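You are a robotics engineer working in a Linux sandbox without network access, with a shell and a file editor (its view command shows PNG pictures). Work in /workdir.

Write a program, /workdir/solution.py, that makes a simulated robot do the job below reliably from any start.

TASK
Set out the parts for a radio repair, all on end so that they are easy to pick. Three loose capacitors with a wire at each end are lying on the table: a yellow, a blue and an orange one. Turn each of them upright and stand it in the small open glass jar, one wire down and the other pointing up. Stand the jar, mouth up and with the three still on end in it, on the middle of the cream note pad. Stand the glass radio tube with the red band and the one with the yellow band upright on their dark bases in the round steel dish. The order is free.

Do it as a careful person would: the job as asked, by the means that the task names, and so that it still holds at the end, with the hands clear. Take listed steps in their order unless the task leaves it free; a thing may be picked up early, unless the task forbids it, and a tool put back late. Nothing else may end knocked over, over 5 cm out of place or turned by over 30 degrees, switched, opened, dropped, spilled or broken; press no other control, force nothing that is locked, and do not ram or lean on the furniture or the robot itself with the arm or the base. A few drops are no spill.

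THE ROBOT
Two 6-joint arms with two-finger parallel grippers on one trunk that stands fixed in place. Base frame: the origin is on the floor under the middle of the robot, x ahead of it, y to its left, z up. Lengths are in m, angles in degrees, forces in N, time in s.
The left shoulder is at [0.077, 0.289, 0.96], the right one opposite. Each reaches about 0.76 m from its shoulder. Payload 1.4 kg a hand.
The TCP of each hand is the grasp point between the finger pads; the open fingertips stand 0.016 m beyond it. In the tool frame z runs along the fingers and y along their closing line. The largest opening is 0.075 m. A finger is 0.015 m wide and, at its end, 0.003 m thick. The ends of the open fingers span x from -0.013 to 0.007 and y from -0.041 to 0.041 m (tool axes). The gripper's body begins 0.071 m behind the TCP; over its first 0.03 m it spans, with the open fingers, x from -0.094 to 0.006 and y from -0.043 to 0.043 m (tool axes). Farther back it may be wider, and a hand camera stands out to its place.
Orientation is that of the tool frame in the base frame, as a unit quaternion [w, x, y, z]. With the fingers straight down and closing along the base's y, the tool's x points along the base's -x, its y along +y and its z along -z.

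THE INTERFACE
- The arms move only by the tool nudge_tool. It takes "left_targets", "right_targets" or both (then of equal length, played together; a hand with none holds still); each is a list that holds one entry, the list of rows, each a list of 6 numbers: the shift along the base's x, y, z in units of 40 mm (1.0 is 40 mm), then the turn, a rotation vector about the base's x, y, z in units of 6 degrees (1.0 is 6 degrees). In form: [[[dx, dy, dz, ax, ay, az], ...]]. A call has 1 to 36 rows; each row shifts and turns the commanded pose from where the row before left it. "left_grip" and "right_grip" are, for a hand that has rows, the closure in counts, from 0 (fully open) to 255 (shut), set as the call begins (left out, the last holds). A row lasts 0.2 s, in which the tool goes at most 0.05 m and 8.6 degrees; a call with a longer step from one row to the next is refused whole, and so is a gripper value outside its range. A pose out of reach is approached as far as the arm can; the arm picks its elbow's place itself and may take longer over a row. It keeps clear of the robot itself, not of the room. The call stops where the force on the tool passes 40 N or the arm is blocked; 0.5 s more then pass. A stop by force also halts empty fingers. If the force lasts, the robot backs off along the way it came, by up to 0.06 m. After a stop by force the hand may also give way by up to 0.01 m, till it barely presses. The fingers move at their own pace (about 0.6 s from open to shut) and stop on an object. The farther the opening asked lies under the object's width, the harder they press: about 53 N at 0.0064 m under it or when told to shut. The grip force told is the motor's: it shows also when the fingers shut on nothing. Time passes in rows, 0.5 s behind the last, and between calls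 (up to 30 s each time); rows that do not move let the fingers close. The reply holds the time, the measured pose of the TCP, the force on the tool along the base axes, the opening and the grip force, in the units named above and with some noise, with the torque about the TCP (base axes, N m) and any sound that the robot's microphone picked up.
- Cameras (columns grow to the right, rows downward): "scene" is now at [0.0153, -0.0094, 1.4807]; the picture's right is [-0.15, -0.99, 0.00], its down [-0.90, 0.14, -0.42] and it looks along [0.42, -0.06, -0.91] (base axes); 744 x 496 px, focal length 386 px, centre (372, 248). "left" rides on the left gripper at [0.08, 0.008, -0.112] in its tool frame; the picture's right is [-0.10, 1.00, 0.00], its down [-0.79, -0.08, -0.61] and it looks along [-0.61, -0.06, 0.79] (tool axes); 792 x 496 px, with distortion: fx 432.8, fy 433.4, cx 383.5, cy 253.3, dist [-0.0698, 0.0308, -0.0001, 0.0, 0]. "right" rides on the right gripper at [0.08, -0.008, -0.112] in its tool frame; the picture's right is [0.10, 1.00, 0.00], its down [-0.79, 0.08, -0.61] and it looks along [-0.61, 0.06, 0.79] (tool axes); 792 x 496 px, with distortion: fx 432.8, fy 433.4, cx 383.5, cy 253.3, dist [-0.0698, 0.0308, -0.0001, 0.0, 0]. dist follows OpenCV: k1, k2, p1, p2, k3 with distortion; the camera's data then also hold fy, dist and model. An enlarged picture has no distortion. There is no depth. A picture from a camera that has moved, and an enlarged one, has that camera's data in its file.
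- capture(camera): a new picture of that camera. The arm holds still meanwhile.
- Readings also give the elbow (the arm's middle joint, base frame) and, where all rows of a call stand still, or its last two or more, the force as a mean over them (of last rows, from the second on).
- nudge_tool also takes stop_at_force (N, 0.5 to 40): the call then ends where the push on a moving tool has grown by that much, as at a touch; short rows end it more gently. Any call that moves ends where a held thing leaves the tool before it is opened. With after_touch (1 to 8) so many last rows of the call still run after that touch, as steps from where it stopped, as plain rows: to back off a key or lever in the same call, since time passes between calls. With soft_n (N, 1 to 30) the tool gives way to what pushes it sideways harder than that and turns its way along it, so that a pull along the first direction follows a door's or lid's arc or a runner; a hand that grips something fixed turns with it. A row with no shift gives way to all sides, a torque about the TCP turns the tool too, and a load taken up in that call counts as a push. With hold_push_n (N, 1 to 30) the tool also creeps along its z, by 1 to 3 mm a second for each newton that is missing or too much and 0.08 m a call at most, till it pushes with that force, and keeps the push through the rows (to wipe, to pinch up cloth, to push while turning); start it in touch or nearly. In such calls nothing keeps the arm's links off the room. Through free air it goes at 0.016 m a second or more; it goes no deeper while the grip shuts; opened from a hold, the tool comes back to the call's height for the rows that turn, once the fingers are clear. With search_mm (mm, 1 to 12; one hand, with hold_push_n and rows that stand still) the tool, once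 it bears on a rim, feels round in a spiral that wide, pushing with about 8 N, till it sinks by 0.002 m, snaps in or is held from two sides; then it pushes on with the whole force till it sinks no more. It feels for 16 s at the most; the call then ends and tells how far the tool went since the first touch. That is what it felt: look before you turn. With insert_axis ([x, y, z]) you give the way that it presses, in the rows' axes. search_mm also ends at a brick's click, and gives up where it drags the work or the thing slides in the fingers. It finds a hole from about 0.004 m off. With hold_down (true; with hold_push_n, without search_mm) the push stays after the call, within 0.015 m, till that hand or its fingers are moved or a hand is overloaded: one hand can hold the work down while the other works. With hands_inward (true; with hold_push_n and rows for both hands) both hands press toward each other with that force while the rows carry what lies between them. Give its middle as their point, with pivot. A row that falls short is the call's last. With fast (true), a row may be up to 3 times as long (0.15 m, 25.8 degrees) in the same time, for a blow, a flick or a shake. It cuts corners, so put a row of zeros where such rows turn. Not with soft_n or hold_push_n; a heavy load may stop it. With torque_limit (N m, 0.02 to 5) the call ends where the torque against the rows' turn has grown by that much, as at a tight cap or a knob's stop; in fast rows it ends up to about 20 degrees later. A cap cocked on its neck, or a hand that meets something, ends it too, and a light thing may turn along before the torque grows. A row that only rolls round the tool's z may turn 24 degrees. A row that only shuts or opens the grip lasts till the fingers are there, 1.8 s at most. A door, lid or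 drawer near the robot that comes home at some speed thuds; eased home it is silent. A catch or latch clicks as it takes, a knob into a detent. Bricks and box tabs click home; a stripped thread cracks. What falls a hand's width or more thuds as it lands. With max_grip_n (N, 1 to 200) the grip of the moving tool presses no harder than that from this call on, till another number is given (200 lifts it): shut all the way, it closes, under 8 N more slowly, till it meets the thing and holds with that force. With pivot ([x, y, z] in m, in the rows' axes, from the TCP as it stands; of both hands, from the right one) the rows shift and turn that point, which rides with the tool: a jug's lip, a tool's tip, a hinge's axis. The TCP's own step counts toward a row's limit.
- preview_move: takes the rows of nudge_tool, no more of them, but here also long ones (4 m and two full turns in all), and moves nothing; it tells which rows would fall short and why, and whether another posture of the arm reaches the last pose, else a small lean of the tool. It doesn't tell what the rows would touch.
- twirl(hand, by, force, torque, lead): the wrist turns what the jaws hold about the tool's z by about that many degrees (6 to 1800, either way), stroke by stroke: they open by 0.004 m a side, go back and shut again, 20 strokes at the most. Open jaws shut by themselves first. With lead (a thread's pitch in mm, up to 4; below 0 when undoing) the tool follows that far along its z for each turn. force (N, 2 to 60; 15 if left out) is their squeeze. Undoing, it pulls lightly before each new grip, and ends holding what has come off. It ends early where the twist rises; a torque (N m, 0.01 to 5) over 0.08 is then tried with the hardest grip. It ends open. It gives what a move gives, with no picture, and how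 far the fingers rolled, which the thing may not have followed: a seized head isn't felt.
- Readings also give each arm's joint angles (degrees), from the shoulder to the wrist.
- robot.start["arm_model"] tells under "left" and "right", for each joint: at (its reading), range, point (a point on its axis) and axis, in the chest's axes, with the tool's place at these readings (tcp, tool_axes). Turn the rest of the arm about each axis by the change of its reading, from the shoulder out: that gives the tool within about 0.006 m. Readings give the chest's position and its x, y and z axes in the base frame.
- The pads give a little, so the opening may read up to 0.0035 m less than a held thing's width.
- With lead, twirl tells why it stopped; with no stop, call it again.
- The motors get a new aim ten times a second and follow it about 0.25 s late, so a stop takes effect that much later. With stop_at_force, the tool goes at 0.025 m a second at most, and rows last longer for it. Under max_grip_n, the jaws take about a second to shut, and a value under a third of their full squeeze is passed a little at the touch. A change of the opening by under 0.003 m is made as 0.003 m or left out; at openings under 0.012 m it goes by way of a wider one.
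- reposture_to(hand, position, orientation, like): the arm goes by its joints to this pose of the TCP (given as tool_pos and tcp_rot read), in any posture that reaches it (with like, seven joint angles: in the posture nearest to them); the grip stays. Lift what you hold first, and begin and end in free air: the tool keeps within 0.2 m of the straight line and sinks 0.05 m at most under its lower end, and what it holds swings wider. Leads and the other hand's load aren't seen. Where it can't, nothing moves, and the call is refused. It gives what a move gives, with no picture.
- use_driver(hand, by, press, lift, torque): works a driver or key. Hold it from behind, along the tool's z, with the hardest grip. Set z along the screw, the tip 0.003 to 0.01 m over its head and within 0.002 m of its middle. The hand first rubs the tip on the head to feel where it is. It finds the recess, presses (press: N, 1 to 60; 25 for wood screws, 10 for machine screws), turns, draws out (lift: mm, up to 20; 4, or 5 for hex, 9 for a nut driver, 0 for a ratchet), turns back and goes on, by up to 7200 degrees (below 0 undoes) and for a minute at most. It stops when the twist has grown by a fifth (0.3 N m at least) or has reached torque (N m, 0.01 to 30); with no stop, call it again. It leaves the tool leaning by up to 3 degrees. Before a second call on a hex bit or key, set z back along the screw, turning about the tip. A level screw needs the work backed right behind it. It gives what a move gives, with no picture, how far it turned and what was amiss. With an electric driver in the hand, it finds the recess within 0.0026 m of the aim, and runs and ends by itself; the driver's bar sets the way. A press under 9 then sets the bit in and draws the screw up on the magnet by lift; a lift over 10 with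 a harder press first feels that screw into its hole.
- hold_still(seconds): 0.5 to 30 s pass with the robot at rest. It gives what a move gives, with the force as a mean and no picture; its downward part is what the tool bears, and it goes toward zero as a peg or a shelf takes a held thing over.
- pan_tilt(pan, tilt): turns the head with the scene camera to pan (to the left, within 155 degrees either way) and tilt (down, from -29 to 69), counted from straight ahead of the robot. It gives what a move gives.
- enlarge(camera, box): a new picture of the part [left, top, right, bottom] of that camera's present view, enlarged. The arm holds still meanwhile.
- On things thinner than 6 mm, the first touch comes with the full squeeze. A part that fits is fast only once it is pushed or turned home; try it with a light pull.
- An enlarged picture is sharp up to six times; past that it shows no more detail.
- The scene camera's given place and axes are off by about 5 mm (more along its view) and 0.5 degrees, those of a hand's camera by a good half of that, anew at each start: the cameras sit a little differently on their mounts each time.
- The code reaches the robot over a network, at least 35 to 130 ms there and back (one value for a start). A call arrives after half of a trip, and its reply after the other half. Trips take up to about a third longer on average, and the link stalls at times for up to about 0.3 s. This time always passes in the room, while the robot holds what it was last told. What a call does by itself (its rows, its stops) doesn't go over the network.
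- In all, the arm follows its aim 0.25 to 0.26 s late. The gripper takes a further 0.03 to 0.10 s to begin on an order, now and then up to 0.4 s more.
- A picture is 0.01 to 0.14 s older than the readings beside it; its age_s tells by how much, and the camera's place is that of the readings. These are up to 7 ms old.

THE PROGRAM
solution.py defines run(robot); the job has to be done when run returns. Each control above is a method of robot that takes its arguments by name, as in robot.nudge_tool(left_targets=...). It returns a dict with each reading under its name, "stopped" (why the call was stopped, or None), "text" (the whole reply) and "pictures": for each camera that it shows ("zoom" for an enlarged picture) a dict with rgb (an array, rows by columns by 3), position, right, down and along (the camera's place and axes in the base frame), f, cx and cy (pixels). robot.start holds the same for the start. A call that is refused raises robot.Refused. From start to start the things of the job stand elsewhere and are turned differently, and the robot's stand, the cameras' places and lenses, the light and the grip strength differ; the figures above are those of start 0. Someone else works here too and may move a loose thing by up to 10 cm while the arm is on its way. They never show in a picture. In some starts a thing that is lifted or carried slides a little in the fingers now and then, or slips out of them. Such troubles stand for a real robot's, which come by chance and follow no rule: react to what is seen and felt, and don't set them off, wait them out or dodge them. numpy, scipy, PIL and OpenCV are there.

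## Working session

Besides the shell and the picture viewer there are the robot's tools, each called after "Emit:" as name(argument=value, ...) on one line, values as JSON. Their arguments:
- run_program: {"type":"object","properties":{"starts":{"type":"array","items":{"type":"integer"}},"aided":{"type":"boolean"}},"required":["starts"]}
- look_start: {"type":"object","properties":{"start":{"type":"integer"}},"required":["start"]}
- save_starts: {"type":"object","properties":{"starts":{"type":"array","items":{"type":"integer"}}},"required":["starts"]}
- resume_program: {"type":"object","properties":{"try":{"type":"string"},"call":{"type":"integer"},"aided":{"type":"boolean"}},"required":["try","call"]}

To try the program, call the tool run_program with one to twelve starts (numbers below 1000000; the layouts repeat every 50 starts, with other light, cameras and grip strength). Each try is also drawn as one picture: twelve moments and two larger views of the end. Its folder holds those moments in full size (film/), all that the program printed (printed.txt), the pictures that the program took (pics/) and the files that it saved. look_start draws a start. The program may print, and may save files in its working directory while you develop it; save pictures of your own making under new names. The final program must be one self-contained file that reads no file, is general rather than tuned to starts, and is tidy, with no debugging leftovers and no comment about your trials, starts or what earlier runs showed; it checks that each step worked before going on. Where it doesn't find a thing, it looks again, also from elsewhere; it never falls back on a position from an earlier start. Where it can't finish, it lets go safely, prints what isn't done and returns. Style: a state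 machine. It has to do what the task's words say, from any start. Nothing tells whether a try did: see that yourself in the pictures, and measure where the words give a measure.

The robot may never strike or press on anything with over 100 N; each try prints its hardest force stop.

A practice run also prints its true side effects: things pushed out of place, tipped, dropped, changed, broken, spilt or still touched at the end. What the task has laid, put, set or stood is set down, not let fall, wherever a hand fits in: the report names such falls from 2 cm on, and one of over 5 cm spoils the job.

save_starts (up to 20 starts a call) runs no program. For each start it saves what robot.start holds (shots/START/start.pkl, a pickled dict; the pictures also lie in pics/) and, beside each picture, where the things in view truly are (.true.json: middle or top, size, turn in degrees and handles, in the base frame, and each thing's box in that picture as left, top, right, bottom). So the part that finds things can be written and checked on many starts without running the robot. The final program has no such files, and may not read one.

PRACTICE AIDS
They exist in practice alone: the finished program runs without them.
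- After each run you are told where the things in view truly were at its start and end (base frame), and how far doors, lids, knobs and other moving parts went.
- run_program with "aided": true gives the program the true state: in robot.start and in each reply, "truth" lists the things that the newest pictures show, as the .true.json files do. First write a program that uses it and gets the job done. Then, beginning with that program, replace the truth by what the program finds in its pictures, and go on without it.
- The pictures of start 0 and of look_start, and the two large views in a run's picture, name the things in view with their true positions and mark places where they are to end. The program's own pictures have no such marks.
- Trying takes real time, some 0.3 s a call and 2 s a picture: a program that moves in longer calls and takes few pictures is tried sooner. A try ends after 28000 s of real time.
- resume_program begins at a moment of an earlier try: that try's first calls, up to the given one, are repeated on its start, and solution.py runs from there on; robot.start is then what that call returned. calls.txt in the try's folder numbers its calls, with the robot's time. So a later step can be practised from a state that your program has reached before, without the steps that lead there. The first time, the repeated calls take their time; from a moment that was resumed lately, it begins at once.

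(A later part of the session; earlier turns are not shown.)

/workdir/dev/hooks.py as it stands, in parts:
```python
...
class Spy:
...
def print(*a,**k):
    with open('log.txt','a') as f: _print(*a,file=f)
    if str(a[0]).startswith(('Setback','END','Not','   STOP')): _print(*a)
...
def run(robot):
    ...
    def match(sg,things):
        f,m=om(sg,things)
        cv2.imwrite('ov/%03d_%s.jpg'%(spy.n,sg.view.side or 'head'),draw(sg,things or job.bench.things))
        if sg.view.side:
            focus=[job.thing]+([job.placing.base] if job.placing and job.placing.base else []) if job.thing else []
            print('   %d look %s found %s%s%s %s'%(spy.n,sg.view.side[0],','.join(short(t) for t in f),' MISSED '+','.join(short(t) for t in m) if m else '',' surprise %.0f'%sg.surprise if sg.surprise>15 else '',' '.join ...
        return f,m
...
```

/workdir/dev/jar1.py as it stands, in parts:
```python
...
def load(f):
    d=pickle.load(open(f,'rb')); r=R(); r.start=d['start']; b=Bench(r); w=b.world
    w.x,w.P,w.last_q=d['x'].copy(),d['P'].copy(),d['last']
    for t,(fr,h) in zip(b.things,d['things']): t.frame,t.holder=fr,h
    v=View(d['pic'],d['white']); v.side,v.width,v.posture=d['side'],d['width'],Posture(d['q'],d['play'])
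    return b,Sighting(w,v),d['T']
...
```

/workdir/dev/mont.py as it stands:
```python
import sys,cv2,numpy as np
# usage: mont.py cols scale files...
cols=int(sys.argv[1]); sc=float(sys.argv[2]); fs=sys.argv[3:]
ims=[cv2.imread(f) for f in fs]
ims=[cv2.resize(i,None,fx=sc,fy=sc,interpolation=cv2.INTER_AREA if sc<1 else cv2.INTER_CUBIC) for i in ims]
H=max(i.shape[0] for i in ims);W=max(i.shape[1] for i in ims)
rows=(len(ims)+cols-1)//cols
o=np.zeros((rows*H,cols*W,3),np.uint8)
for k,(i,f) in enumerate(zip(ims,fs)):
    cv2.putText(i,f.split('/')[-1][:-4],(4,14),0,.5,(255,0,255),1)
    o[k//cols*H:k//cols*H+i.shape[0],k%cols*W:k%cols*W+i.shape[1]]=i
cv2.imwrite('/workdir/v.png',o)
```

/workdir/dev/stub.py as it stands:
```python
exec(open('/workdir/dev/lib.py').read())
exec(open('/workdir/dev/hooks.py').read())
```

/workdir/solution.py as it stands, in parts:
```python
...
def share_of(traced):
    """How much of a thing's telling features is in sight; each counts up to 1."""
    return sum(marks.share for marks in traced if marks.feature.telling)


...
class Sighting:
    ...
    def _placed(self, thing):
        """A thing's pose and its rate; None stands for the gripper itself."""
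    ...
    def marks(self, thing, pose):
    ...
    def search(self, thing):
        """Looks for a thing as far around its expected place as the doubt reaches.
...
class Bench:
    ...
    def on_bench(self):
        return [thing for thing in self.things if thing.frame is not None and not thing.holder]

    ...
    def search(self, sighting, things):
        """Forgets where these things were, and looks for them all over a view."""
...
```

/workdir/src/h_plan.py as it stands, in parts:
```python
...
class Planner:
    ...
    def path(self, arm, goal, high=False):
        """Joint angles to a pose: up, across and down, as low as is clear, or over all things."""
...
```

```bash
cd /workdir && python3 - <<'E'
import glob,re,collections
C=collections.Counter()
for f in sorted(glob.glob('runs/03[156]_*/log.txt')+glob.glob('runs/02[6-9]_*/log.txt')):
    st=None
    for l in open(f):
        m=re.match(r'(\d+) t=\d+ (\w+)',l)
        if m: st=m.group(2); continue
        m=re.match(r'\s+(\d+) look (\w) found (\S*)( MISSED (\S+))?',l)
        if m and st in('insert',):
            fo=m.group(3).split(','); mi=(m.group(5) or '').split(',')
            k=tuple('F' if n in fo else 'M' if n in mi else '-' for n in('jar','pad'))
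            C[k]+=1
            if 'M' in k: print(f.split('/')[1],l.strip()[:120])
print(C)
E
python3 - <<'E'
import cv2,glob,numpy as np
# share of burnt-out pixels in hand pictures of the last run
for d in sorted(glob.glob('/workdir/runs/037_*')):
    v=[(cv2.imread(f).min(axis=2)>=250).mean() for f in sorted(glob.glob(d+'/pics/*_left.png'))]
    print(d[-8:],np.round(np.percentile(v,[10,50,75,90,100]),2))
E
```

```text
Counter({('-', 'F'): 428, ('F', 'F'): 31})
start160 [0. 0. 0. 0. 0.]
start162 [0. 0. 0. 0. 0.]
start164 [0.   0.   0.03 0.1  0.35]
start166 [0.   0.   0.   0.02 0.19]
start168 [0.   0.   0.   0.01 0.33]
start170 [0.   0.   0.   0.   0.03]
start172 [0. 0. 0. 0. 0.]
start174 [0. 0. 0. 0. 0.]
start176 [0.28 0.44 0.5  0.58 0.61]
start178 [0.   0.04 0.14 0.25 0.56]
```

```bash
cd /workdir && python3 - <<'E'
import cv2,glob,numpy as np,re,collections
from concurrent.futures import ThreadPoolExecutor
best={}
for d in sorted(glob.glob('/workdir/runs/*_start*')):
    s=int(d.split('start')[1]); n=len(glob.glob(d+'/pics/*.png'))
    if n>best.get(s,(0,))[0]: best[s]=(n,d)
def one(item):
    s,(n,d)=item; o=[]
    for cam in('zoom','left','right'):
        v=[(cv2.imread(f,cv2.IMREAD_REDUCED_COLOR_4).min(axis=2)>=250).mean() for f in sorted(glob.glob(d+'/pics/*_%s.png'%cam))[:40]]
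        o+=list(np.percentile(v,[50,100])) if v else [0,0]
    return s,o
R=list(ThreadPoolExecutor(8).map(one,best.items()))
print(len(R),'starts')
for k,cam in enumerate(('zoom','left','right')):
    print(cam,[(s,round(o[2*k],2),round(o[2*k+1],2)) for s,o in sorted(R,key=lambda r:-r[1][2*k]-.2*r[1][2*k+1])[:7]])
E
```

```text
84 starts
zoom [(113, np.float64(0.37), np.float64(0.58)), (61, np.float64(0.32), np.float64(0.57)), (11, np.float64(0.3), np.float64(0.56)), (126, np.float64(0.21), np.float64(0.42)), (18, np.float64(0.12), np.float64(0.25)), (19, np.float64(0.0), np.float64(0.01)), (2, np.float64(0.0), np.float64(0.0))]
left [(176, np.float64(0.43), np.float64(0.61)), (63, np.float64(0.24), np.float64(0.56)), (129, np.float64(0.12), np.float64(0.57)), (103, np.float64(0.14), np.float64(0.43)), (106, np.float64(0.06), np.float64(0.45)), (111, np.float64(0.06), np.float64(0.41)), (178, np.float64(0.02), np.float64(0.41))]
right [(174, np.float64(0.33), np.float64(0.53)), (11, np.float64(0.15), np.float64(0.35)), (75, np.float64(0.02), np.float64(0.47)), (176, np.float64(0.03), np.float64(0.29)), (0, np.float64(0.0), np.float64(0.4)), (103, np.float64(0.01), np.float64(0.33)), (20, np.float64(0.03), np.float64(0.22))]
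```

```bash
cd /workdir && python3 - <<'E'
import cv2,glob,numpy as np
out=[]
for s in (113,61,11):
    d=sorted(glob.glob('/workdir/runs/*_start%d'%s),key=lambda d:len(glob.glob(d+'/pics/*.png')))[-1]
    fs=sorted(glob.glob(d+'/pics/*_zoom.png'))[::2]
    v=[(cv2.imread(f).min(axis=2)>=250).mean() for f in fs]
    print(d,np.round(v,2)); 
    out+= [fs[int(np.argmax(v))],fs[int(np.argsort(v)[len(v)//2])]]
    import os
    if os.path.exists(d+'/log.txt'): print([l.strip()[:70] for l in open(d+'/log.txt') if 'survey changed' in l and 'pad' in l or 'Setback' in l or 'MISSED' in l and 'pad' in l.split('MISSED')[1]])
open('/tmp/fs','w').write(' '.join(out))
E
python3 dev/mont.py 3 0.56 $(cat /tmp/fs)
```

```text
/workdir/runs/031_start113 [0.56 0.56 0.56 0.56 0.56 0.56 0.56 0.56 0.57]
["5 survey changed ['cB', 'cO', 'cY', 'jar', 'tR', 'tY', 'pad', 'dish'] ", "34 survey changed ['pad'] lost ['pad']  heights", "63 survey changed ['pad'] lost ['pad']  heights"]
/workdir/runs/021_start61 [0.56 0.56 0.56 0.56 0.56 0.56 0.56 0.56 0.56 0.56 0.57 0.57]
["5 survey changed ['cB', 'cO', 'cY', 'jar', 'tR', 'tY', 'pad', 'dish'] ", "34 survey changed ['pad'] lost ['pad']", "63 survey changed ['pad'] lost ['pad']", 'Setback: test drop.', '307 look l found pad MISSED jar jar(0.9 -1.1 0.0) pad(-1.3 -1.7 0.2)']
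/workdir/runs/016_start11 [0.53 0.53 0.53 0.53 0.55 0.54 0.55 0.55 0.52 0.52 0.55]
["5 survey changed ['cB', 'cO', 'cY', 'jar', 'tR', 'tY', 'pad', 'dish'] ", 'Setback: the yellow capacitor met something on its way into the jar.', 'Setback: the blue capacitor is not seen where it should be.']
```

View /workdir/v.png

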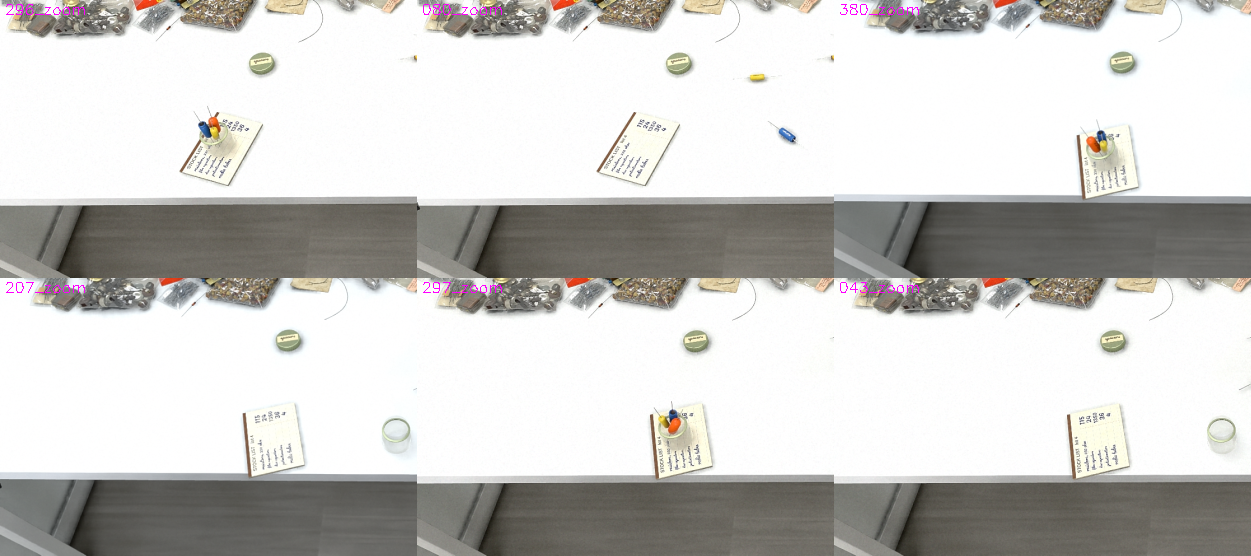

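```bash
cd /workdir && python3 - <<'E'
s=open('dev/hooks.py').read()
s=s.replace("""        if sg.view.side:
            focus=""","""        if sg.view.side and job.thing and job.thing.holder and job.thing.kind=='capacitor' and job.bench.jar in job.bench.on_bench():
            jar=job.bench.jar; w0=sg.wanted; sg.wanted=(jar,); tr=sg.marks(jar,sg._placed(jar)[0]); sh,sc=sg.search(jar); sg.wanted=w0
            print('     ring',spy.n,'share %.2f'%share_of(tr),'score',None if sc is None else round(float(sc),2),'shift',sh)
        if sg.view.side:
            focus=""")
open('dev/hooks.py','w').write(s)
E
cp dev/stub.py solution.py; cat dev/mode.txt; cat runs/031_start113/pics/005_zoom.json | head -c 600; ls shots/0
```

```text
{"position": [0.026, -0.0001, 1.4901], "right": [-0.0006, -1.0, 0.0], "down": [-0.8386, 0.0005, -0.5448], "along": [0.5448, -0.0003, -0.8386], "f": 899.9, "cx": 743.9, "cy": 248.0, "age_s": 0.119}pics
start.pkl
```

Emit:
run_program(starts=[176,63,129,106,178,113], aided=true)

```text
start 176: the program ran to its end; ended at 585 s after 293 calls; force stops 0; side effects: none; picture: runs/038_start176/film.png
truly, at the start (base frame, m): electrolytic capacitor middle [0.459, 0.055, 0.766], turned -44.0 degrees; nut jar top [0.424, -0.026, 0.764], turned -157.0 degrees; dipped film capacitor middle [0.371, -0.142, 0.767], turned -67.0 degrees; polyester capacitor middle [0.543, 0.097, 0.765], turned -104.0 degrees; small glass jar middle [0.424, -0.026, 0.786], turned -157.0 degrees; stock list pad middle [0.481, 0.297, 0.762], turned -51.0 degrees; six-volt radio tube middle [0.556, -0.184, 0.802], turned 38.0 degrees; dish top [0.429, -0.332, 0.774], turned -120.0 degrees; four-volt radio tube middle [0.597, -0.326, 0.807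], turned -15.0 degrees; steel parts dish middle [0.429, -0.332, 0.781], turned -120.0 degrees; jar lid middle [0.62, 0.3, 0.766], turned -90.0 degrees; old paper capacitor middle [0.635, -0.235, 0.768], turned -80.0 degrees
truly, at the end (base frame, m): electrolytic capacitor middle [0.49, 0.302, 0.814], turned -135.0 degrees; nut jar top [0.481, 0.297, 0.768], turned -116.0 degrees; dipped film capacitor middle [0.478, 0.289, 0.814], turned 102.0 degrees; polyester capacitor middle [0.473, 0.303, 0.81], turned 36.0 degrees; small glass jar middle [0.481, 0.297, 0.79], turned -116.0 degrees; stock list pad middle [0.481, 0.297, 0.762], turned -51.0 degrees; six-volt radio tube middle [0.457, -0.336, 0.816], turned 11.0 degrees; dish top [0.429, -0.332, 0.774], turned -120.0 degrees; four-volt radio tube middle [0.41, -0.317, 0.821], turned -10.0 degrees; steel parts dish middle [0.429, -0.332, 0.781], turned -120.0 degrees; sponge middle [0.55, -0.54, 0.776]
truly, parts that move: tester test key slides from 0 (shut) to 2 (open) mm: -0 at the start, -0 to -0 on the way, -0 at the end; tester range dial turns from 0 (shut) to 120 (open) degrees: 0 at the start, 0 to 0 on the way, 0 at the end; parts scale tare button slides from 0 (shut) to 2 (open) mm: -0 at the start, -0 to -0 on the way, -0 at the end; case lid turns from 0 (shut) to 150 (open) degrees: -0 at the start, -0 to -0 on the way, -0 at the end
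Setback: the jar is not seen where it should be.
Setback: the note pad is not seen where it should be.
Setback: the note pad is not seen where it should be.
Setback: the note pad is not seen where it should be.
Setback: the note pad is not seen where it should be.
END jar-pad [ 0  0 28] caps [-3 -8 50]/77 [ 9  5 50]/95 [-8  6 46]/73 tubes [28 -4 35]/0 [-19  15  40]/0
END calls 293 t 584.8 real 560 {'pan_tilt': 1, 'nudge_tool': 432, 'enlarge': 13, 'capture': 63}

start 63: the program ran to its end; ended at 464 s after 236 calls; force stops 0; side effects: none; picture: runs/038_start63/film.png
truly, at the start (base frame, m): electrolytic capacitor middle [0.505, 0.085, 0.766], turned 50.0 degrees; nut jar top [0.531, -0.057, 0.764], turned -178.0 degrees; dipped film capacitor middle [0.416, -0.124, 0.767], turned -87.0 degrees; polyester capacitor middle [0.635, 0.147, 0.765], turned 95.0 degrees; small glass jar middle [0.531, -0.057, 0.786], turned -178.0 degrees; stock list pad middle [0.484, 0.338, 0.762], turned -17.0 degrees; six-volt radio tube middle [0.611, -0.132, 0.802], turned 159.0 degrees; steel parts dish middle [0.472, -0.286, 0.781], turned 160.0 degrees
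truly, at the end (base frame, m): electrolytic capacitor middle [0.478, 0.332, 0.815], turned 88.0 degrees; nut jar top [0.485, 0.339, 0.768], turned -140.0 degrees; dipped film capacitor middle [0.493, 0.339, 0.814], turned 171.0 degrees; polyester capacitor middle [0.48, 0.349, 0.815], turned 87.0 degrees; small glass jar middle [0.485, 0.339, 0.79], turned -140.0 degrees; stock list pad middle [0.484, 0.338, 0.762], turned -17.0 degrees; six-volt radio tube middle [0.501, -0.285, 0.816], turned 138.0 degrees; dish top [0.472, -0.286, 0.774], turned 160.0 degrees; four-volt radio tube middle [0.466, -0.309, 0.821], turned -8.0 degrees; steel parts dish middle [0.472, -0.286, 0.781], turned 160.0 degrees; sponge middle [0.6, -0.54, 0.776]
truly, parts that move: tester test key slides from 0 (shut) to 2 (open) mm: -0 at the start, -0 to -0 on the way, -0 at the end; tester range dial turns from 0 (shut) to 120 (open) degrees: 0 at the start, 0 to 0 on the way, 0 at the end; parts scale tare button slides from 0 (shut) to 2 (open) mm: -0 at the start, -0 to -0 on the way, -0 at the end; case lid turns from 0 (shut) to 150 (open) degrees: -0 at the start, -0 to -0 on the way, -0 at the end
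Setback: the note pad is not seen where it should be.
END jar-pad [ 1  1 28] caps [ 8  0 50]/86 [-7 -7 51]/96 [-5 10 51]/94 tubes [29  1 35]/0 [ -6 -23  40]/0
END calls 236 t 463.7 real 436 {'pan_tilt': 1, 'nudge_tool': 340, 'enlarge': 9, 'capture': 50}

start 129: the program ran to its end; ended at 608 s after 324 calls; force stops 0; side effects: none; picture: runs/038_start129/film.png
truly, at the start (base frame, m): electrolytic capacitor middle [0.375, -0.074, 0.766], turned 162.0 degrees; nut jar top [0.473, -0.124, 0.764], turned 166.0 degrees; dipped film capacitor middle [0.395, -0.221, 0.767], turned -169.0 degrees; polyester capacitor middle [0.537, -0.04, 0.765], turned 95.0 degrees; small glass jar middle [0.473, -0.124, 0.786], turned 166.0 degrees; stock list pad middle [0.5, 0.224, 0.762], turned 155.0 degrees; six-volt radio tube middle [0.53, -0.21, 0.802], turned 148.0 degrees; dish top [0.466, -0.434, 0.774], turned 96.0 degrees; four-volt radio tube middle [0.477, -0.302, 0.807], turned 165.0 degrees; steel parts dish middle [0.466, -0.434, 0.781], turned 96.0 degrees; old paper capacitor middle [0.635, -0.285, 0.768], turned -80.0 degrees; large carbon resistor middle [0.635, -0.05, 0.764], turned -82.0 degrees
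truly, at the end (base frame, m): electrolytic capacitor middle [0.509, 0.226, 0.811], turned -74.0 degrees; nut jar top [0.5, 0.225, 0.768], turned -164.0 degrees; dipped film capacitor middle [0.497, 0.217, 0.814], turned -90.0 degrees; polyester capacitor middle [0.491, 0.232, 0.814], turned -173.0 degrees; small glass jar middle [0.5, 0.225, 0.79], turned -164.0 degrees; stock list pad middle [0.5, 0.224, 0.762], turned 155.0 degrees; six-volt radio tube middle [0.493, -0.44, 0.816], turned 180.0 degrees; dish top [0.466, -0.436, 0.774], turned 94.0 degrees; four-volt radio tube middle [0.461, -0.406, 0.821], turned 121.0 degrees; steel parts dish middle [0.466, -0.436, 0.781], turned 94.0 degrees; sponge middle [0.55, -0.59, 0.776]
truly, parts that move: tester test key slides from 0 (shut) to 2 (open) mm: -0 at the start, -0 to -0 on the way, -0 at the end; tester range dial turns from 0 (shut) to 120 (open) degrees: 0 at the start, 0 to 0 on the way, 0 at the end; parts scale tare button slides from 0 (shut) to 2 (open) mm: -0 at the start, -0 to -0 on the way, -0 at the end; top steel drawer chest drawer slides from 0 (shut) to 315 (open) mm: 0 at the start, 0 to 0 on the way, 0 at the end; second steel drawer chest drawer slides from 0 (shut) to 315 (open) mm: 0 at the start, 0 to 0 on the way, 0 at the end; left sprung contact slides from 0 (shut) to 1 (open) mm: -0 at the start, -0 to -0 on the way, -0 at the end
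Setback: the tube with the red band is not seen where it should be.
Setback: the tube with the red band is not seen where it should be.
Setback: the tube with the red band is not seen where it should be.
Setback: the tube with the red band is not seen where it should be.
Setback: the tube with the red band is not seen where it should be.
Setback: the tube with the red band is not seen where it should be.
Setback: the yellow capacitor is not seen where it should be.
END jar-pad [ 0  1 28] caps [-3 -8 50]/79 [ 9  1 47]/65 [-9  7 50]/83 tubes [27 -4 35]/0 [-5 30 40]/0
END calls 324 t 608.3 real 581 {'pan_tilt': 1, 'nudge_tool': 449, 'enlarge': 17, 'capture': 61}

start 106: the program ran to its end; ended at 449 s after 224 calls; force stops 0; side effects: none; picture: runs/038_start106/film.png
truly, at the start (base frame, m): electrolytic capacitor middle [0.453, 0.254, 0.766], turned -104.0 degrees; nut jar top [0.362, 0.074, 0.764], turned -16.0 degrees; dipped film capacitor middle [0.377, -0.076, 0.767], turned 35.0 degrees; polyester capacitor middle [0.517, 0.052, 0.765], turned -111.0 degrees; small glass jar middle [0.362, 0.074, 0.786], turned -16.0 degrees; stock list pad middle [0.433, 0.401, 0.762], turned -136.0 degrees; six-volt radio tube middle [0.469, -0.075, 0.802], turned -7.0 degrees; dish top [0.433, -0.326, 0.774], turned -113.0 degrees; four-volt radio tube middle [0.541, -0.164, 0.807], turned 23.0 degrees; steel parts dish middle [0.433, -0.326, 0.781], turned -113.0 degrees; old paper capacitor middle [0.635, -0.185, 0.768], turned -80.0 degrees; sponge middle [0.55, -0.49, 0.776]; jar lid middle [0.62, 0.35, 0.766], turned -90.0 degrees; tester test key middle [0.741, -0.184, 0.8], slid to -0.0 (shut 0.0, open 0.002); tester range dial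 middle [0.743, -0.234, 0.808], turned to 0.0 degrees (shut 0.0, open 120.0); large carbon resistor middle [0.635, 0.05, 0.764], turned -82.0 degrees
truly, at the end (base frame, m): electrolytic capacitor middle [0.444, 0.405, 0.815], turned 36.0 degrees; nut jar top [0.435, 0.4, 0.768], turned 28.0 degrees; dipped film capacitor middle [0.428, 0.395, 0.815], turned -3.0 degrees; polyester capacitor middle [0.43, 0.409, 0.815], turned -59.0 degrees; small glass jar middle [0.435, 0.4, 0.79], turned 28.0 degrees; stock list pad middle [0.433, 0.401, 0.762], turned -136.0 degrees; six-volt radio tube middle [0.46, -0.328, 0.816], turned -34.0 degrees; dish top [0.433, -0.326, 0.774], turned -113.0 degrees; four-volt radio tube middle [0.409, -0.337, 0.821], turned 9.0 degrees; steel parts dish middle [0.433, -0.326, 0.781], turned -113.0 degrees; sponge middle [0.55, -0.49, 0.776]
truly, parts that move: tester test key slides from 0 (shut) to 2 (open) mm: -0 at the start, -0 to -0 on the way, -0 at the end; tester range dial turns from 0 (shut) to 120 (open) degrees: 0 at the start, 0 to 0 on the way, 0 at the end; parts scale tare button slides from 0 (shut) to 2 (open) mm: -0 at the start, -0 to -0 on the way, -0 at the end
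END jar-pad [ 2 -1 28] caps [-7 -5 51]/90 [ 9  5 51]/91 [-5  9 51]/97 tubes [27 -2 35]/0 [-24 -11  40]/0
END calls 224 t 448.9 real 422 {'pan_tilt': 1, 'nudge_tool': 323, 'enlarge': 11, 'capture': 51}

start 178: the program ran to its end; ended at 462 s after 243 calls; force stops 0; side effects: none; picture: runs/038_start178/film.png
truly, at the start (base frame, m): electrolytic capacitor middle [0.383, 0.043, 0.766], turned -42.0 degrees; nut jar top [0.495, 0.021, 0.764], turned -34.0 degrees; dipped film capacitor middle [0.358, -0.113, 0.767], turned -94.0 degrees; polyester capacitor middle [0.531, 0.103, 0.765], turned -144.0 degrees; small glass jar middle [0.495, 0.021, 0.786], turned -34.0 degrees; stock list pad middle [0.528, 0.263, 0.762], turned 176.0 degrees; six-volt radio tube middle [0.577, 0.004, 0.802], turned -72.0 degrees; dish top [0.493, -0.318, 0.774], turned -70.0 degrees; four-volt radio tube middle [0.468, -0.108, 0.807], turned 65.0 degrees; steel parts dish middle [0.493, -0.318, 0.781], turned -70.0 degrees; old paper capacitor middle [0.635, -0.185, 0.768], turned -80.0 degrees; large carbon resistor middle [0.635, 0.05, 0.764], turned -82.0 degrees; sponge middle [0.55, -0.49, 0.776]; tester range dial middle [0.743, -0.234, 0.808], turned to 0.0 degrees (shut 0.0, open 120.0); tester test key middle [0.741, -0.184, 0.8], slid to -0.0 (shut 0.0, open 0.002); parts scale tare button middle [0.654, -0.46, 0.779], slid to -0.0 (shut 0.0, open 0.002)
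truly, at the end (base frame, m): electrolytic capacitor middle [0.53, 0.273, 0.81], turned -146.0 degrees; nut jar top [0.532, 0.266, 0.768], turned -10.0 degrees; dipped film capacitor middle [0.541, 0.264, 0.815], turned 147.0 degrees; polyester capacitor middle [0.526, 0.257, 0.814], turned -121.0 degrees; small glass jar middle [0.532, 0.266, 0.79], turned -10.0 degrees; stock list pad middle [0.528, 0.263, 0.762], turned 176.0 degrees; six-volt radio tube middle [0.52, -0.317, 0.816], turned -88.0 degrees; dish top [0.493, -0.318, 0.774], turned -70.0 degrees; four-volt radio tube middle [0.482, -0.291, 0.821], turned 10.0 degrees; sponge middle [0.55, -0.49, 0.776]; steel parts dish middle [0.493, -0.318, 0.781], turned -70.0 degrees; unsealed disc pouch middle [0.51, -0.78, 0.764], turned -96.0 degrees
truly, parts that move: tester range dial turns from 0 (shut) to 120 (open) degrees: 0 at the start, 0 to 0 on the way, 0 at the end; tester test key slides from 0 (shut) to 2 (open) mm: -0 at the start, -0 to -0 on the way, -0 at the end; parts scale tare button slides from 0 (shut) to 2 (open) mm: -0 at the start, -0 to -0 on the way, -0 at the end; left sprung contact slides from 0 (shut) to 1 (open) mm: -0 at the start, -0 to -0 on the way, -0 at the end
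Setback: the note pad is not seen where it should be.
END jar-pad [ 4  3 28] caps [ 9 -2 51]/90 [-2  7 46]/102 [-6 -9 50]/100 tubes [27  1 35]/0 [-11  27  40]/0
END calls 243 t 461.9 real 441 {'pan_tilt': 1, 'nudge_tool': 339, 'enlarge': 9, 'capture': 51}

start 113: the program ran to its end; ended at 533 s after 266 calls; force stops 0; side effects: none; picture: runs/038_start113/film.png
truly, at the start (base frame, m): electrolytic capacitor middle [0.505, 0.085, 0.766], turned 50.0 degrees; nut jar top [0.531, -0.057, 0.764], turned -178.0 degrees; dipped film capacitor middle [0.416, -0.124, 0.767], turned -87.0 degrees; polyester capacitor middle [0.635, 0.147, 0.765], turned 95.0 degrees; small glass jar middle [0.531, -0.057, 0.786], turned -178.0 degrees; stock list pad middle [0.484, 0.338, 0.762], turned -17.0 degrees; six-volt radio tube middle [0.611, -0.132, 0.802], turned 159.0 degrees; steel parts dish middle [0.472, -0.286, 0.781], turned 160.0 degrees
truly, at the end (base frame, m): electrolytic capacitor middle [0.493, 0.341, 0.814], turned -161.0 degrees; nut jar top [0.483, 0.339, 0.768], turned -141.0 degrees; dipped film capacitor middle [0.478, 0.332, 0.814], turned 71.0 degrees; polyester capacitor middle [0.481, 0.35, 0.815], turned 86.0 degrees; small glass jar middle [0.483, 0.339, 0.79], turned -141.0 degrees; stock list pad middle [0.484, 0.338, 0.762], turned -17.0 degrees; six-volt radio tube middle [0.499, -0.284, 0.816], turned 142.0 degrees; dish top [0.472, -0.286, 0.774], turned 160.0 degrees; four-volt radio tube middle [0.461, -0.309, 0.821], turned -8.0 degrees; steel parts dish middle [0.472, -0.286, 0.781], turned 160.0 degrees; sponge middle [0.6, -0.54, 0.776]
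truly, parts that move: tester test key slides from 0 (shut) to 2 (open) mm: -0 at the start, -0 to -0 on the way, -0 at the end; tester range dial turns from 0 (shut) to 120 (open) degrees: 0 at the start, 0 to 0 on the way, 0 at the end; parts scale tare button slides from 0 (shut) to 2 (open) mm: -0 at the start, -0 to -0 on the way, -0 at the end
Setback: the blue capacitor is not seen where it should be.
END jar-pad [-1  1 28] caps [-5 -7 50]/82 [10  2 50]/88 [-2 11 51]/95 tubes [27  2 35]/0 [-11 -23  40]/0
END calls 266 t 532.6 real 470 {'pan_tilt': 1, 'nudge_tool': 358, 'enlarge': 10, 'capture': 61}
```

```bash
cd /workdir && sed -n 16,75p runs/038_start129/log.txt | cut -c1-150; python3 - <<'E'
import glob,re
for f in sorted(glob.glob('runs/038_*/log.txt')):
    st=None; o=[]
    for l in open(f):
        m=re.match(r'(\d+) t=\d+ (\w+)',l)
        if m: st=m.group(2); continue
        m=re.match(r'\s+ring (\d+) share (\S+) score (\S+)',l)
        if m and st=='insert': o.append('%s/%s'%(m.group(2),m.group(3)))
    print(f[9:17],' '.join(o))
E
grep -B6 "Setback: the jar" runs/038_start176/log.txt | cut -c1-150
```

```text
   34 survey changed [] lost []  heights
34 t=85 approach tR right direct h11 t30 l0
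   37 look r found cY,jar,tR,tY tR(0.9 1.3 -0.0)
   39 look r found cY,jar,tR,tY tR(0.9 1.3 -0.0)
   41 look r found cY,jar,tR tR(0.9 1.3 -0.0)
41 t=96 take
   43 look r found cY,tR tR(0.9 1.3 0.0)
   46 look r found cY,jar MISSED tR tR(1.8 2.0 19.8 tilt 0/2)
Setback: the tube with the red band is not seen where it should be.
46 t=106 recover
47 t=108 look_anew
   50 survey changed [] lost []  heights
50 t=114 carry w 29.8
     plan dish h-15 az0 rise45 s1.7
   52 look r found dish MISSED tR tR(0.4 -0.7 22.2 tilt 0/1) dish(0.1 2.0 -0.0)
Setback: the tube with the red band is not seen where it should be.
52 t=118 recover
53 t=121 look_anew
   56 survey changed [] lost []  heights
56 t=124 carry w 29.8
     plan dish h-15 az0 rise45 s1.7
   58 look r found dish MISSED tR tR(0.6 -1.2 22.3 tilt 0/1) dish(0.5 1.7 -0.0)
Setback: the tube with the red band is not seen where it should be.
58 t=128 recover
59 t=131 look_anew
   62 survey changed [] lost []  heights
62 t=134 carry w 29.8
     plan dish h-15 az0 rise45 s1.7
   64 look r found dish MISSED tR tR(1.3 -1.3 21.7 tilt 1/1) dish(0.7 1.5 -0.0)
Setback: the tube with the red band is not seen where it should be.
64 t=138 recover
65 t=140 look_anew
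   68 survey changed [] lost []  heights
68 t=143 carry w 29.8
     plan None h-45 az0 rise20 s1.3
   70 look r found tR tR(-10.4 2.8 11.7 tilt 7/1)
70 t=147 set_down
   74 look r found tR tR(-9.2 3.4 12.4 tilt 1/8)
     touch 78 [ 13.2 -14.9   8.1]
78 t=160 release
   81 look r found  MISSED tR tR(-38.6 16.7 26.0)
   84 survey changed ['tR'] lost [] tR(1.3 -4.2 -0.7) heights
84 t=167 approach tR right DETOUR h0 t30 l0
   87 look r found tR tR(1.6 -4.7 -0.9)
   89 look r found tR tR(1.6 -4.8 0.1)
89 t=177 take
   91 look r found tR tR(1.4 -5.0 0.7)
     touch 95 [-0.6 -0.4 -0.3]
   98 look r found tR tR(1.4 -6.3 2.4 tilt 89/91)
98 t=191 carry w 30.4
     plan None h-131 az0 rise20 s-1.7
   100 look r found tR tR(-4.1 -7.2 3.7 tilt 88/91)
100 t=199 set_down
   104 look r found tR tR(-3.6 -7.7 3.5 tilt 90/93)
     touch 105 [-1.6  1.1  2.1]
105 t=205 release
   108 look r found tR tR(-4.3 -8.2 1.7)
   111 survey changed [] lost []  heights
111 t=215 approach tR right direct h168 t46 l0
   114 look r found cB,cO,tR surprise 17 tR(-3.5 -4.8 5.1)
start106 0.15/1.2 0.10/None 0.10/None 0.15/1.2 0.19/1.18 0.17/1.2 0.15/0.99 0.38/0.86 0.42/0.92
start113 0.10/None 0.08/None 0.06/None 0.19/1.11 0.21/1.2 0.21/1.1 0.31/0.92 0.35/1.02 0.38/1.01
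start129 0.15/1.2 0.10/None 0.27/1.18 0.10/None 0.08/None 0.23/1.09 0.09/None 0.40/1.06 0.44/1.08
start176 0.17/1.2 0.12/1.14 0.10/None 0.08/None 0.23/1.18 0.23/1.18 0.23/1.2 0.12/1.2 0.19/1.2 0.25/1.09 0.25/1.19 0.12/1.2 0.25/1.08 0.27/1.11 0.19/1.2 0.25/1.13 0.38/1.12
start178 0.12/1.2 0.08/None 0.08/None 0.09/None 0.08/None 0.21/1.1 0.00/None 0.29/1.01 0.31/1.06 0.07/None 0.17/1.0 0.31/0.84
start63/ 0.12/1.2 0.08/None 0.10/None 0.15/1.2 0.27/0.93 0.35/0.91 0.23/1.04 0.26/0.86 0.29/1.11 0.44/1.01
76 t=158 release
   79 look r found tR,tY,dish tY(-10.3 -12.0 -0.0) dish(-12.7 -13.4 0.1)
   82 survey changed [] lost []  heights
82 t=166 approach jar left direct h-43 t30 l0
   85 look l found cB,cO,cY,jar jar(-7.8 -10.0 -0.7) dish(-12.7 -13.3 0.1)
   87 look l found cB,cO,cY MISSED jar jar(40.2 -69.1 -0.7) dish(-12.7 -13.2 0.0)
Setback: the jar is not seen where it should be.
```

```bash
cd /workdir && python3 dev/mont.py 3 0.54 runs/038_start129/ov/{043,046,052,070,074,081}_right.jpg; sed -n 75,110p runs/038_start129/log.txt | cut -c1-150; python3 - <<'E'
import pickle,numpy as np
L=pickle.load(open('/workdir/runs/038_start129/calls.pkl','rb'))
for n,name,k,r in L[41:53]:
    t=[x for x in (r.get('truth') or []) if 'six-volt' in x['name']]
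    print(n,name,r['right_tool_pos'],r['right_width'],r['right_gripper_force'],t and (t[0]['centre'],t[0].get('tilt')))
E
```

```text
   114 look r found cB,cO,tR surprise 17 tR(-3.5 -4.8 5.1)
   116 look r found cB,cO,cY,jar,tR,pad,dish tR(-3.4 -4.9 4.3)
   118 look r found cB,cO,cY,jar,tR,pad,dish tR(-3.4 -5.0 3.8)
118 t=228 take
   120 look r found cB,cO,cY,jar,tR,pad,dish tR(-3.3 -5.0 3.6)
     touch 124 [ 0.9 -0.3 -2.7]
   127 look r found cB,cO,cY,jar,tY,pad,dish MISSED tR tR(-3.6 -5.7 4.3 tilt 88/90)
Setback: the tube with the red band is not seen where it should be.
127 t=243 recover
128 t=246 look_anew
   131 survey changed [] lost []  heights
131 t=252 carry w 32.5
     plan dish h75 az0 rise45 s0.9
   134 look r found tY,dish MISSED tR tR(-0.3 -3.3 2.1 tilt 1/12) dish(-1.7 -0.3 0.1)
Setback: the tube with the red band is not seen where it should be.
134 t=262 recover
135 t=265 look_anew
   139 survey changed [] lost []  heights
139 t=274 carry w 30.5
     plan dish h75 az0 rise45 s0.9
   142 look r found tY,dish,tR tR(-1.3 -3.0 2.9 tilt 2/5) dish(-1.7 -0.4 0.1)
142 t=284 set_down
   145 look r found dish,tR tR(-2.4 -4.6 1.5 tilt 0/2) dish(-1.7 -0.4 0.1)
     touch 146 [0.3 1.  2.3]
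146 t=291 release
   149 look r found tR,dish tR(-0.5 -4.0 0.0) dish(-2.5 0.0 0.1)
   152 survey changed [] lost []  heights
152 t=299 approach tY right direct h-0 t30 l0
   155 look r found cY,jar,tR,tY,dish tY(-1.5 -0.9 0.0) dish(-2.6 -0.1 0.1)
   157 look r found cY,jar,tR,tY,dish tY(-1.5 -0.9 0.0) dish(-2.7 -0.1 0.1)
   159 look r found tR,tY tY(-1.5 -0.9 0.0) dish(-2.7 -0.1 0.1)
159 t=310 take
   161 look r found tR,tY tY(-1.5 -0.9 0.0) dish(-2.7 -0.1 0.1)
   164 look r found tR,tY tY(-0.2 -1.2 -0.8 tilt 0/1) dish(-2.7 -0.1 0.1)
164 t=319 carry w 29.8
     plan dish h-44 az0 rise45 s1.3
42 nudge_tool [0.531, -0.2005, 0.8206] 0.063 0.0 ([0.53, -0.21, 0.802], 0)Traceback (most recent call last):
  File "<stdin>", line 5, in <module>
KeyError: 'right_tool_pos'
```

View /workdir/v.png

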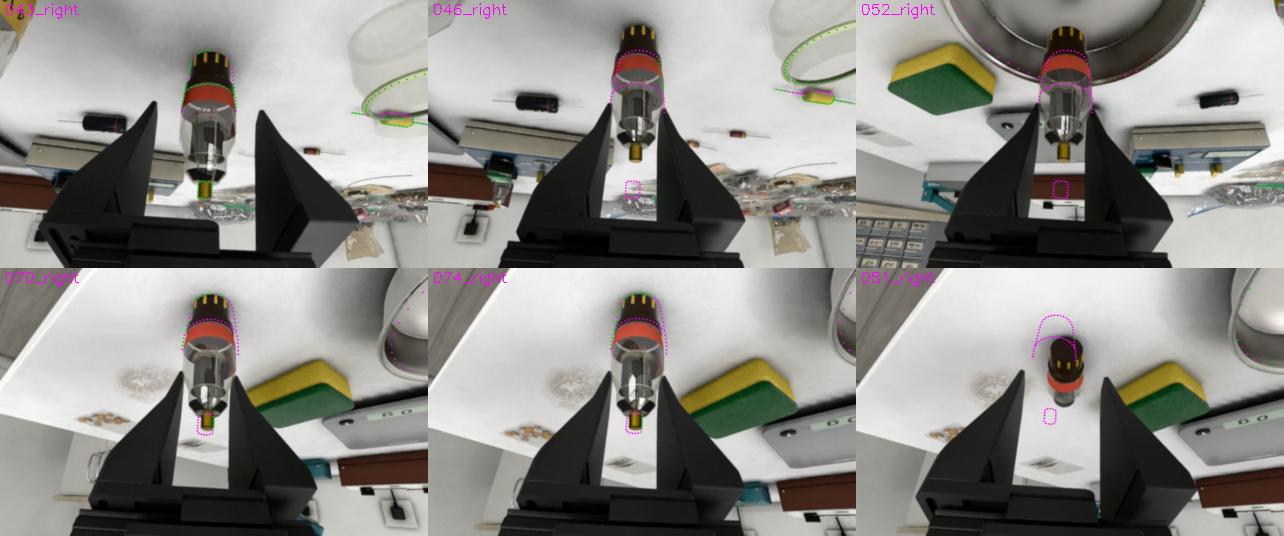

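```bash
cd /workdir && python3 - <<'E'
import glob,re,pickle,numpy as np
from scipy.spatial.transform import Rotation as Ro
N={'electrolytic capacitor':'cB','dipped film capacitor':'cO','polyester capacitor':'cY','small glass jar':'jar','six-volt radio tube':'tR','four-volt radio tube':'tY'}
tot=0;seen=set()
for f in sorted(glob.glob('runs/0[123]*/calls.pkl')):
    try: L=pickle.load(open(f,'rb'))
    except Exception: continue
    log=open(f.replace('calls.pkl','log.txt')).read()
    if 'test lets go' in log: continue
    last={}; prev={}
    for n,name,k,r in L:
        if 'left_tool_pos' in r: last=r
        for side in('left','right'):
            if not last: continue
            if last[side+'_gripper_force']<3: prev.pop(side,None); continue
            if name!='capture' or k['camera']!=side: continue
            R=Ro.from_quat(np.roll(last[side+'_tcp_rot'],-1)).as_matrix(); p=np.array(last[side+'_tool_pos'])
            c=[(np.linalg.norm(t['centre']-p),N[t['name']],R.T@(np.array(t['centre'])-p)*1e3) for t in r.get('truth') or [] if t['name'] in N]
            if not c: continue
            d,nm,loc=min(c,key=lambda x:x[0])
            if d>.06: continue
            if side in prev and prev[side][0]==nm:
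                dd=loc-prev[side][1]
                if np.hypot(dd[0],dd[2])>7: print(f.split('/')[1],n,nm,dd.round(0))
            else: tot+=1
            prev[side]=(nm,loc)
print(tot,'holds')
E
grep -hE "look . found .*MISSED.* tilt" runs/0[23]*/log.txt | wc -l; for f in runs/0[23]*/log.txt; do grep -q "test lets go" $f || grep -HE "look . found .*MISSED.* tilt" $f; done | cut -c6-150 | head -40
```

```text
105
026_start52/log.txt:   214 look l found cO,cY,jar,pad MISSED cB cY(6.9 8.0 0.6 tilt 16/105) jar(6.7 8.2 -0.5)
026_start55/log.txt:   68 look r found cO,cY,jar,dish,tY MISSED cB tY(1.5 -4.5 -0.5 tilt 1/2) dish(-0.8 -5.2 0.0)
026_start55/log.txt:   70 look r found cO,cY,jar,dish,tY MISSED cB tY(0.8 -5.1 -0.1 tilt 1/1) dish(-0.9 -5.1 0.1)
026_start57/log.txt:   179 look l found cO,pad MISSED cB cB(2.5 13.8 5.0 tilt 7/66) jar(-1.0 9.6 -0.2)
026_start76/log.txt:   71 look r found dish,tY MISSED tR tY(-7.0 -9.9 -0.4 tilt 1/1) dish(-6.7 -9.1 0.0)
031_start116/log.txt:   76 look r found dish,tY MISSED tR tY(16.5 3.1 -1.7 tilt 0/1) dish(13.6 6.4 0.1)
031_start120/log.txt:   147 look l found cY,pad MISSED cO cO(4.5 -9.4 0.1 tilt 7/102) jar(-0.0 6.8 -0.1)
031_start120/log.txt:   240 look l found cB,cO,pad,cY MISSED jar cY(3.3 6.1 6.3 tilt 6/98) jar(-0.4 6.9 -0.4)
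031_start120/log.txt:   248 look l found cB,cO,pad,cY MISSED jar cY(3.3 6.1 5.8 tilt 5/97) jar(-0.3 7.0 -0.4)
034_start54/log.txt:   8 look l found cB,jar,pad MISSED cO cB(-3.3 6.8 0.1 tilt 4/89)
034_start54/log.txt:   14 look l found cB,jar,pad MISSED cO surprise 26 cB(-3.3 6.6 0.4 tilt 2/89)
035_start125/log.txt:   299 look l found cB,cO,jar MISSED cY,pad cY(-8.1 12.8 1.1 tilt 23/118) jar(-5.2 12.7 -2.6)
035_start129/log.txt:   125 look l found jar,cO MISSED pad cO(5.3 3.7 -1.6 tilt 6/85) jar(3.3 2.9 -0.1)
036_start124/log.txt:   202 look l found cY MISSED tY cY(3.8 5.4 -0.4 tilt 90/0) jar(3.6 7.2 -0.1)
038_start129/log.txt:   46 look r found cY,jar MISSED tR tR(1.8 2.0 19.8 tilt 0/2)
038_start129/log.txt:   52 look r found dish MISSED tR tR(0.4 -0.7 22.2 tilt 0/1) dish(0.1 2.0 -0.0)
038_start129/log.txt:   58 look r found dish MISSED tR tR(0.6 -1.2 22.3 tilt 0/1) dish(0.5 1.7 -0.0)
038_start129/log.txt:   64 look r found dish MISSED tR tR(1.3 -1.3 21.7 tilt 1/1) dish(0.7 1.5 -0.0)
038_start129/log.txt:   127 look r found cB,cO,cY,jar,tY,pad,dish MISSED tR tR(-3.6 -5.7 4.3 tilt 88/90)
038_start129/log.txt:   134 look r found tY,dish MISSED tR tR(-0.3 -3.3 2.1 tilt 1/12) dish(-1.7 -0.3 0.1)
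038_start176/log.txt:   136 look l found cO MISSED pad cO(-2.7 -8.1 -1.1 tilt 7/85) jar(-3.3 -6.7 -0.1)
038_start176/log.txt:   163 look l found cO,jar MISSED pad cO(-4.3 -7.7 -0.0 tilt 12/82) jar(-4.7 -7.1 -0.1)
038_start176/log.txt:   163 look l found cO,jar MISSED pad cO(-4.3 -7.6 -0.0 tilt 12/82) jar(-4.7 -7.1 -0.1)
038_start176/log.txt:   194 look l found cB MISSED pad cB(-4.1 -8.3 -0.5 tilt 7/92) jar(-3.6 -7.5 -0.2)
038_start176/log.txt:   206 look l found cB MISSED pad cB(-3.8 -8.5 -0.9 tilt 6/92) jar(-3.3 -7.7 -0.2)
038_start176/log.txt:   226 look l found cB MISSED pad cB(-3.8 -8.2 -0.1 tilt 6/92) jar(-3.3 -7.8 -0.2)
038_start176/log.txt:   290 look l found cB,cO,cY,jar MISSED pad cY(-4.1 -8.3 4.4 tilt 19/73) jar(-3.6 -7.8 -0.3)
038_start176/log.txt:   290 look l found cB,cO,cY,jar MISSED pad cY(-4.0 -8.4 4.5 tilt 19/73) jar(-3.6 -7.9 -0.3)
038_start178/log.txt:   212 look l found cO,cY MISSED pad cY(1.0 4.9 -0.2 tilt 7/98) jar(0.5 4.2 -0.5)
038_start63/log.txt:   129 look l found jar,cO MISSED pad cO(-13.7 6.8 -1.0 tilt 7/84) jar(-14.3 8.7 -0.1)
038_start63/log.txt:   208 look l found cY MISSED pad cY(-14.1 7.7 2.0 tilt 6/97) jar(-14.7 8.2 -0.5)
038_start63/log.txt:   233 look l found cB,cO,cY,jar MISSED pad cY(-14.1 6.3 -1.1 tilt 7/94) jar(-15.2 8.4 -0.6)
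038_start63/log.txt:   233 look l found cB,cO,cY,jar MISSED pad cY(-14.0 6.2 -1.0 tilt 7/94) jar(-15.1 8.4 -0.6)Traceback (most recent call last):
  File "<stdin>", line 8, in <module>
FileNotFoundError: [Errno 2] No such file or directory: 'runs/010_start0/log.txt'
```

```bash
cd /workdir && cat > dev/slides.py <<'E'
import glob,re,pickle,numpy as np,os
from scipy.spatial.transform import Rotation as Ro
N={'electrolytic capacitor':'cB','dipped film capacitor':'cO','polyester capacitor':'cY','small glass jar':'jar','six-volt radio tube':'tR','four-volt radio tube':'tY'}
tot=0
for f in sorted(glob.glob('runs/0[1234]*/calls.pkl')):
    try: L=pickle.load(open(f,'rb')); log=open(f.replace('calls.pkl','log.txt')).read()
    except Exception: continue
    if 'test lets go' in log: continue
    last={}; prev={}; before={}
    for n,name,k,r in L:
        if 'left_tool_pos' in r: last=r
        for side in('left','right'):
            if not last: continue
            if name!='capture' or k['camera']!=side: 
                if last[side+'_gripper_force']<3 and side in prev and prev[side][3]: prev.pop(side)
                continue
            R=Ro.from_quat(np.roll(last[side+'_tcp_rot'],-1)).as_matrix(); p=np.array(last[side+'_tool_pos'])
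            c=[(np.linalg.norm(t['centre']-p),N[t['name']],R.T@(np.array(t['centre'])-p)*1e3) for t in r.get('truth') or [] if t['name'] in N]
            if not c: continue
            held=last[side+'_gripper_force']>=3
            if side in prev and prev[side][3]: c=[x for x in c if x[1]==prev[side][0]] or c
            d,nm,loc=min(c,key=lambda x:x[0])
            if held and side in prev and prev[side][0]==nm:
                dd=loc-prev[side][1]
                if not prev[side][3]: tot+=1
                if np.hypot(dd[0],dd[2])>(9 if prev[side][3] else 15): print(f.split('/')[1],n,nm,dd.round(0),'in carry' if prev[side][3] else 'at lift')
            prev[side]=(nm,loc,n,held)
print(tot,'holds')
E
python3 dev/slides.py | awk '{a[NR]=$0} END{for(i=1;i<=NR;i++) if (NR<70||i>NR-70) print a[i]}'
```

```text
012_start0 120 cO [-12.  -6. -11.] at lift
012_start3 121 cO [-16.   6.  10.] in carry
012_start3 155 cB [ 3. -7. -9.] in carry
013_start3 123 cO [-17.  -0.   4.] in carry
013_start3 158 cB [  6. -20. -12.] in carry
013_start4 162 cO [-22. -12.  -1.] in carry
013_start5 120 cO [-4.  6.  8.] in carry
013_start6 116 cO [-18.   6.   5.] in carry
013_start6 149 cB [-11.   7.   2.] in carry
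013_start8 199 cY [ 1.  1. 12.] in carry
016_start10 168 cO [-10.   2.   4.] in carry
016_start10 173 cO [ 1.  3. 11.] in carry
016_start10 239 cY [ -9. -19.  -6.] in carry
016_start11 116 cO [-16.  -4.  -1.] in carry
016_start11 210 cY [-10.  -3.  -0.] in carry
016_start27 118 cO [-12.   5.   2.] in carry
016_start27 179 cB [-8.  6.  4.] in carry
016_start4 125 cO [-19.  -7.   4.] in carry
016_start4 158 cB [  5. -30. -14.] in carry
016_start4 193 cY [ -1. -21. -12.] in carry
016_start5 116 cO [-6.  8.  8.] in carry
016_start5 149 cB [-4.  5.  8.] in carry
017_start10 120 cO [-12.   1.   0.] in carry
017_start10 157 cB [ -1. -17.  -9.] in carry
017_start10 194 cY [ -9. -17.  -8.] in carry
017_start13 123 cO [-14.   2.  -6.] at lift
017_start13 163 cB [  6.  -8. -10.] in carry
017_start14 156 cO [-8. -4. -4.] in carry
017_start16 117 cO [-7.  8.  7.] in carry
017_start16 156 cB [-4.  6.  8.] in carry
017_start9 197 cY [-9.  5.  3.] in carry
018_start19 117 cO [-10.   6.   1.] in carry
018_start21 68 tY [12. -6. 12.] at lift
018_start21 195 cY [-7. -1. -5.] in carry
018_start22 123 cO [-7. -7. -6.] in carry
018_start23 193 cB [10.  9. -4.] in carry
018_start25 118 cO [15. -1.  2.] in carry
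018_start25 213 cY [-12.   3. -14.] at lift
026_start58 197 cY [ -2.  14. -10.] in carry
026_start60 46 tR [4. 0. 9.] in carry
026_start77 119 cO [-11.   5.  -2.] in carry
026_start77 180 cB [-8.  7.  9.] in carry
031_start113 204 cB [ 8. -0. -8.] in carry
031_start113 237 cY [-5. -2.  9.] in carry
031_start116 131 cO [-7.  7.  8.] in carry
031_start119 124 cO [-10.   6.   1.] in carry
031_start123 217 cY [-10.  -2.   4.] in carry
033_start54 54 cY [  2. -11. -23.] in carry
034_start54 65 cY [ -4. -22. -15.] in carry
035_start125 130 cO [17. -1.  3.] in carry
035_start127 220 cB [-9.  8.  8.] in carry
035_start128 127 cO [-10.  -6.   2.] in carry
035_start129 125 cO [-11.   1.  -3.] in carry
036_start111 129 cO [-17.  -1.  -0.] in carry
036_start111 232 cY [-10.  -5.   0.] in carry
036_start118 206 cY [-10.   0.   2.] in carry
036_start126 242 cY [-5. -6.  7.] in carry
036_start126 248 cY [  3.   9. -11.] in carry
036_start129 127 cO [-10.   1.  -3.] in carry
038_start106 125 cO [-12.  -1.   5.] in carry
038_start106 166 cB [-11.   6.   1.] in carry
038_start113 209 cB [  6.  -9. -12.] in carry
038_start129 46 tR [14.  0. 16.] at lift
038_start129 100 tR [  6. -31. -14.] in carry
038_start129 134 tR [ 30.  -3. -19.] in carry
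038_start129 301 cY [-14.   7.  -7.] at lift
038_start178 129 cO [-15.  -4.   1.] in carry
038_start63 164 cB [ 5. -8. -8.] in carry
038_start63 170 cB [-7.  2.  9.] in carry
484 holds
```

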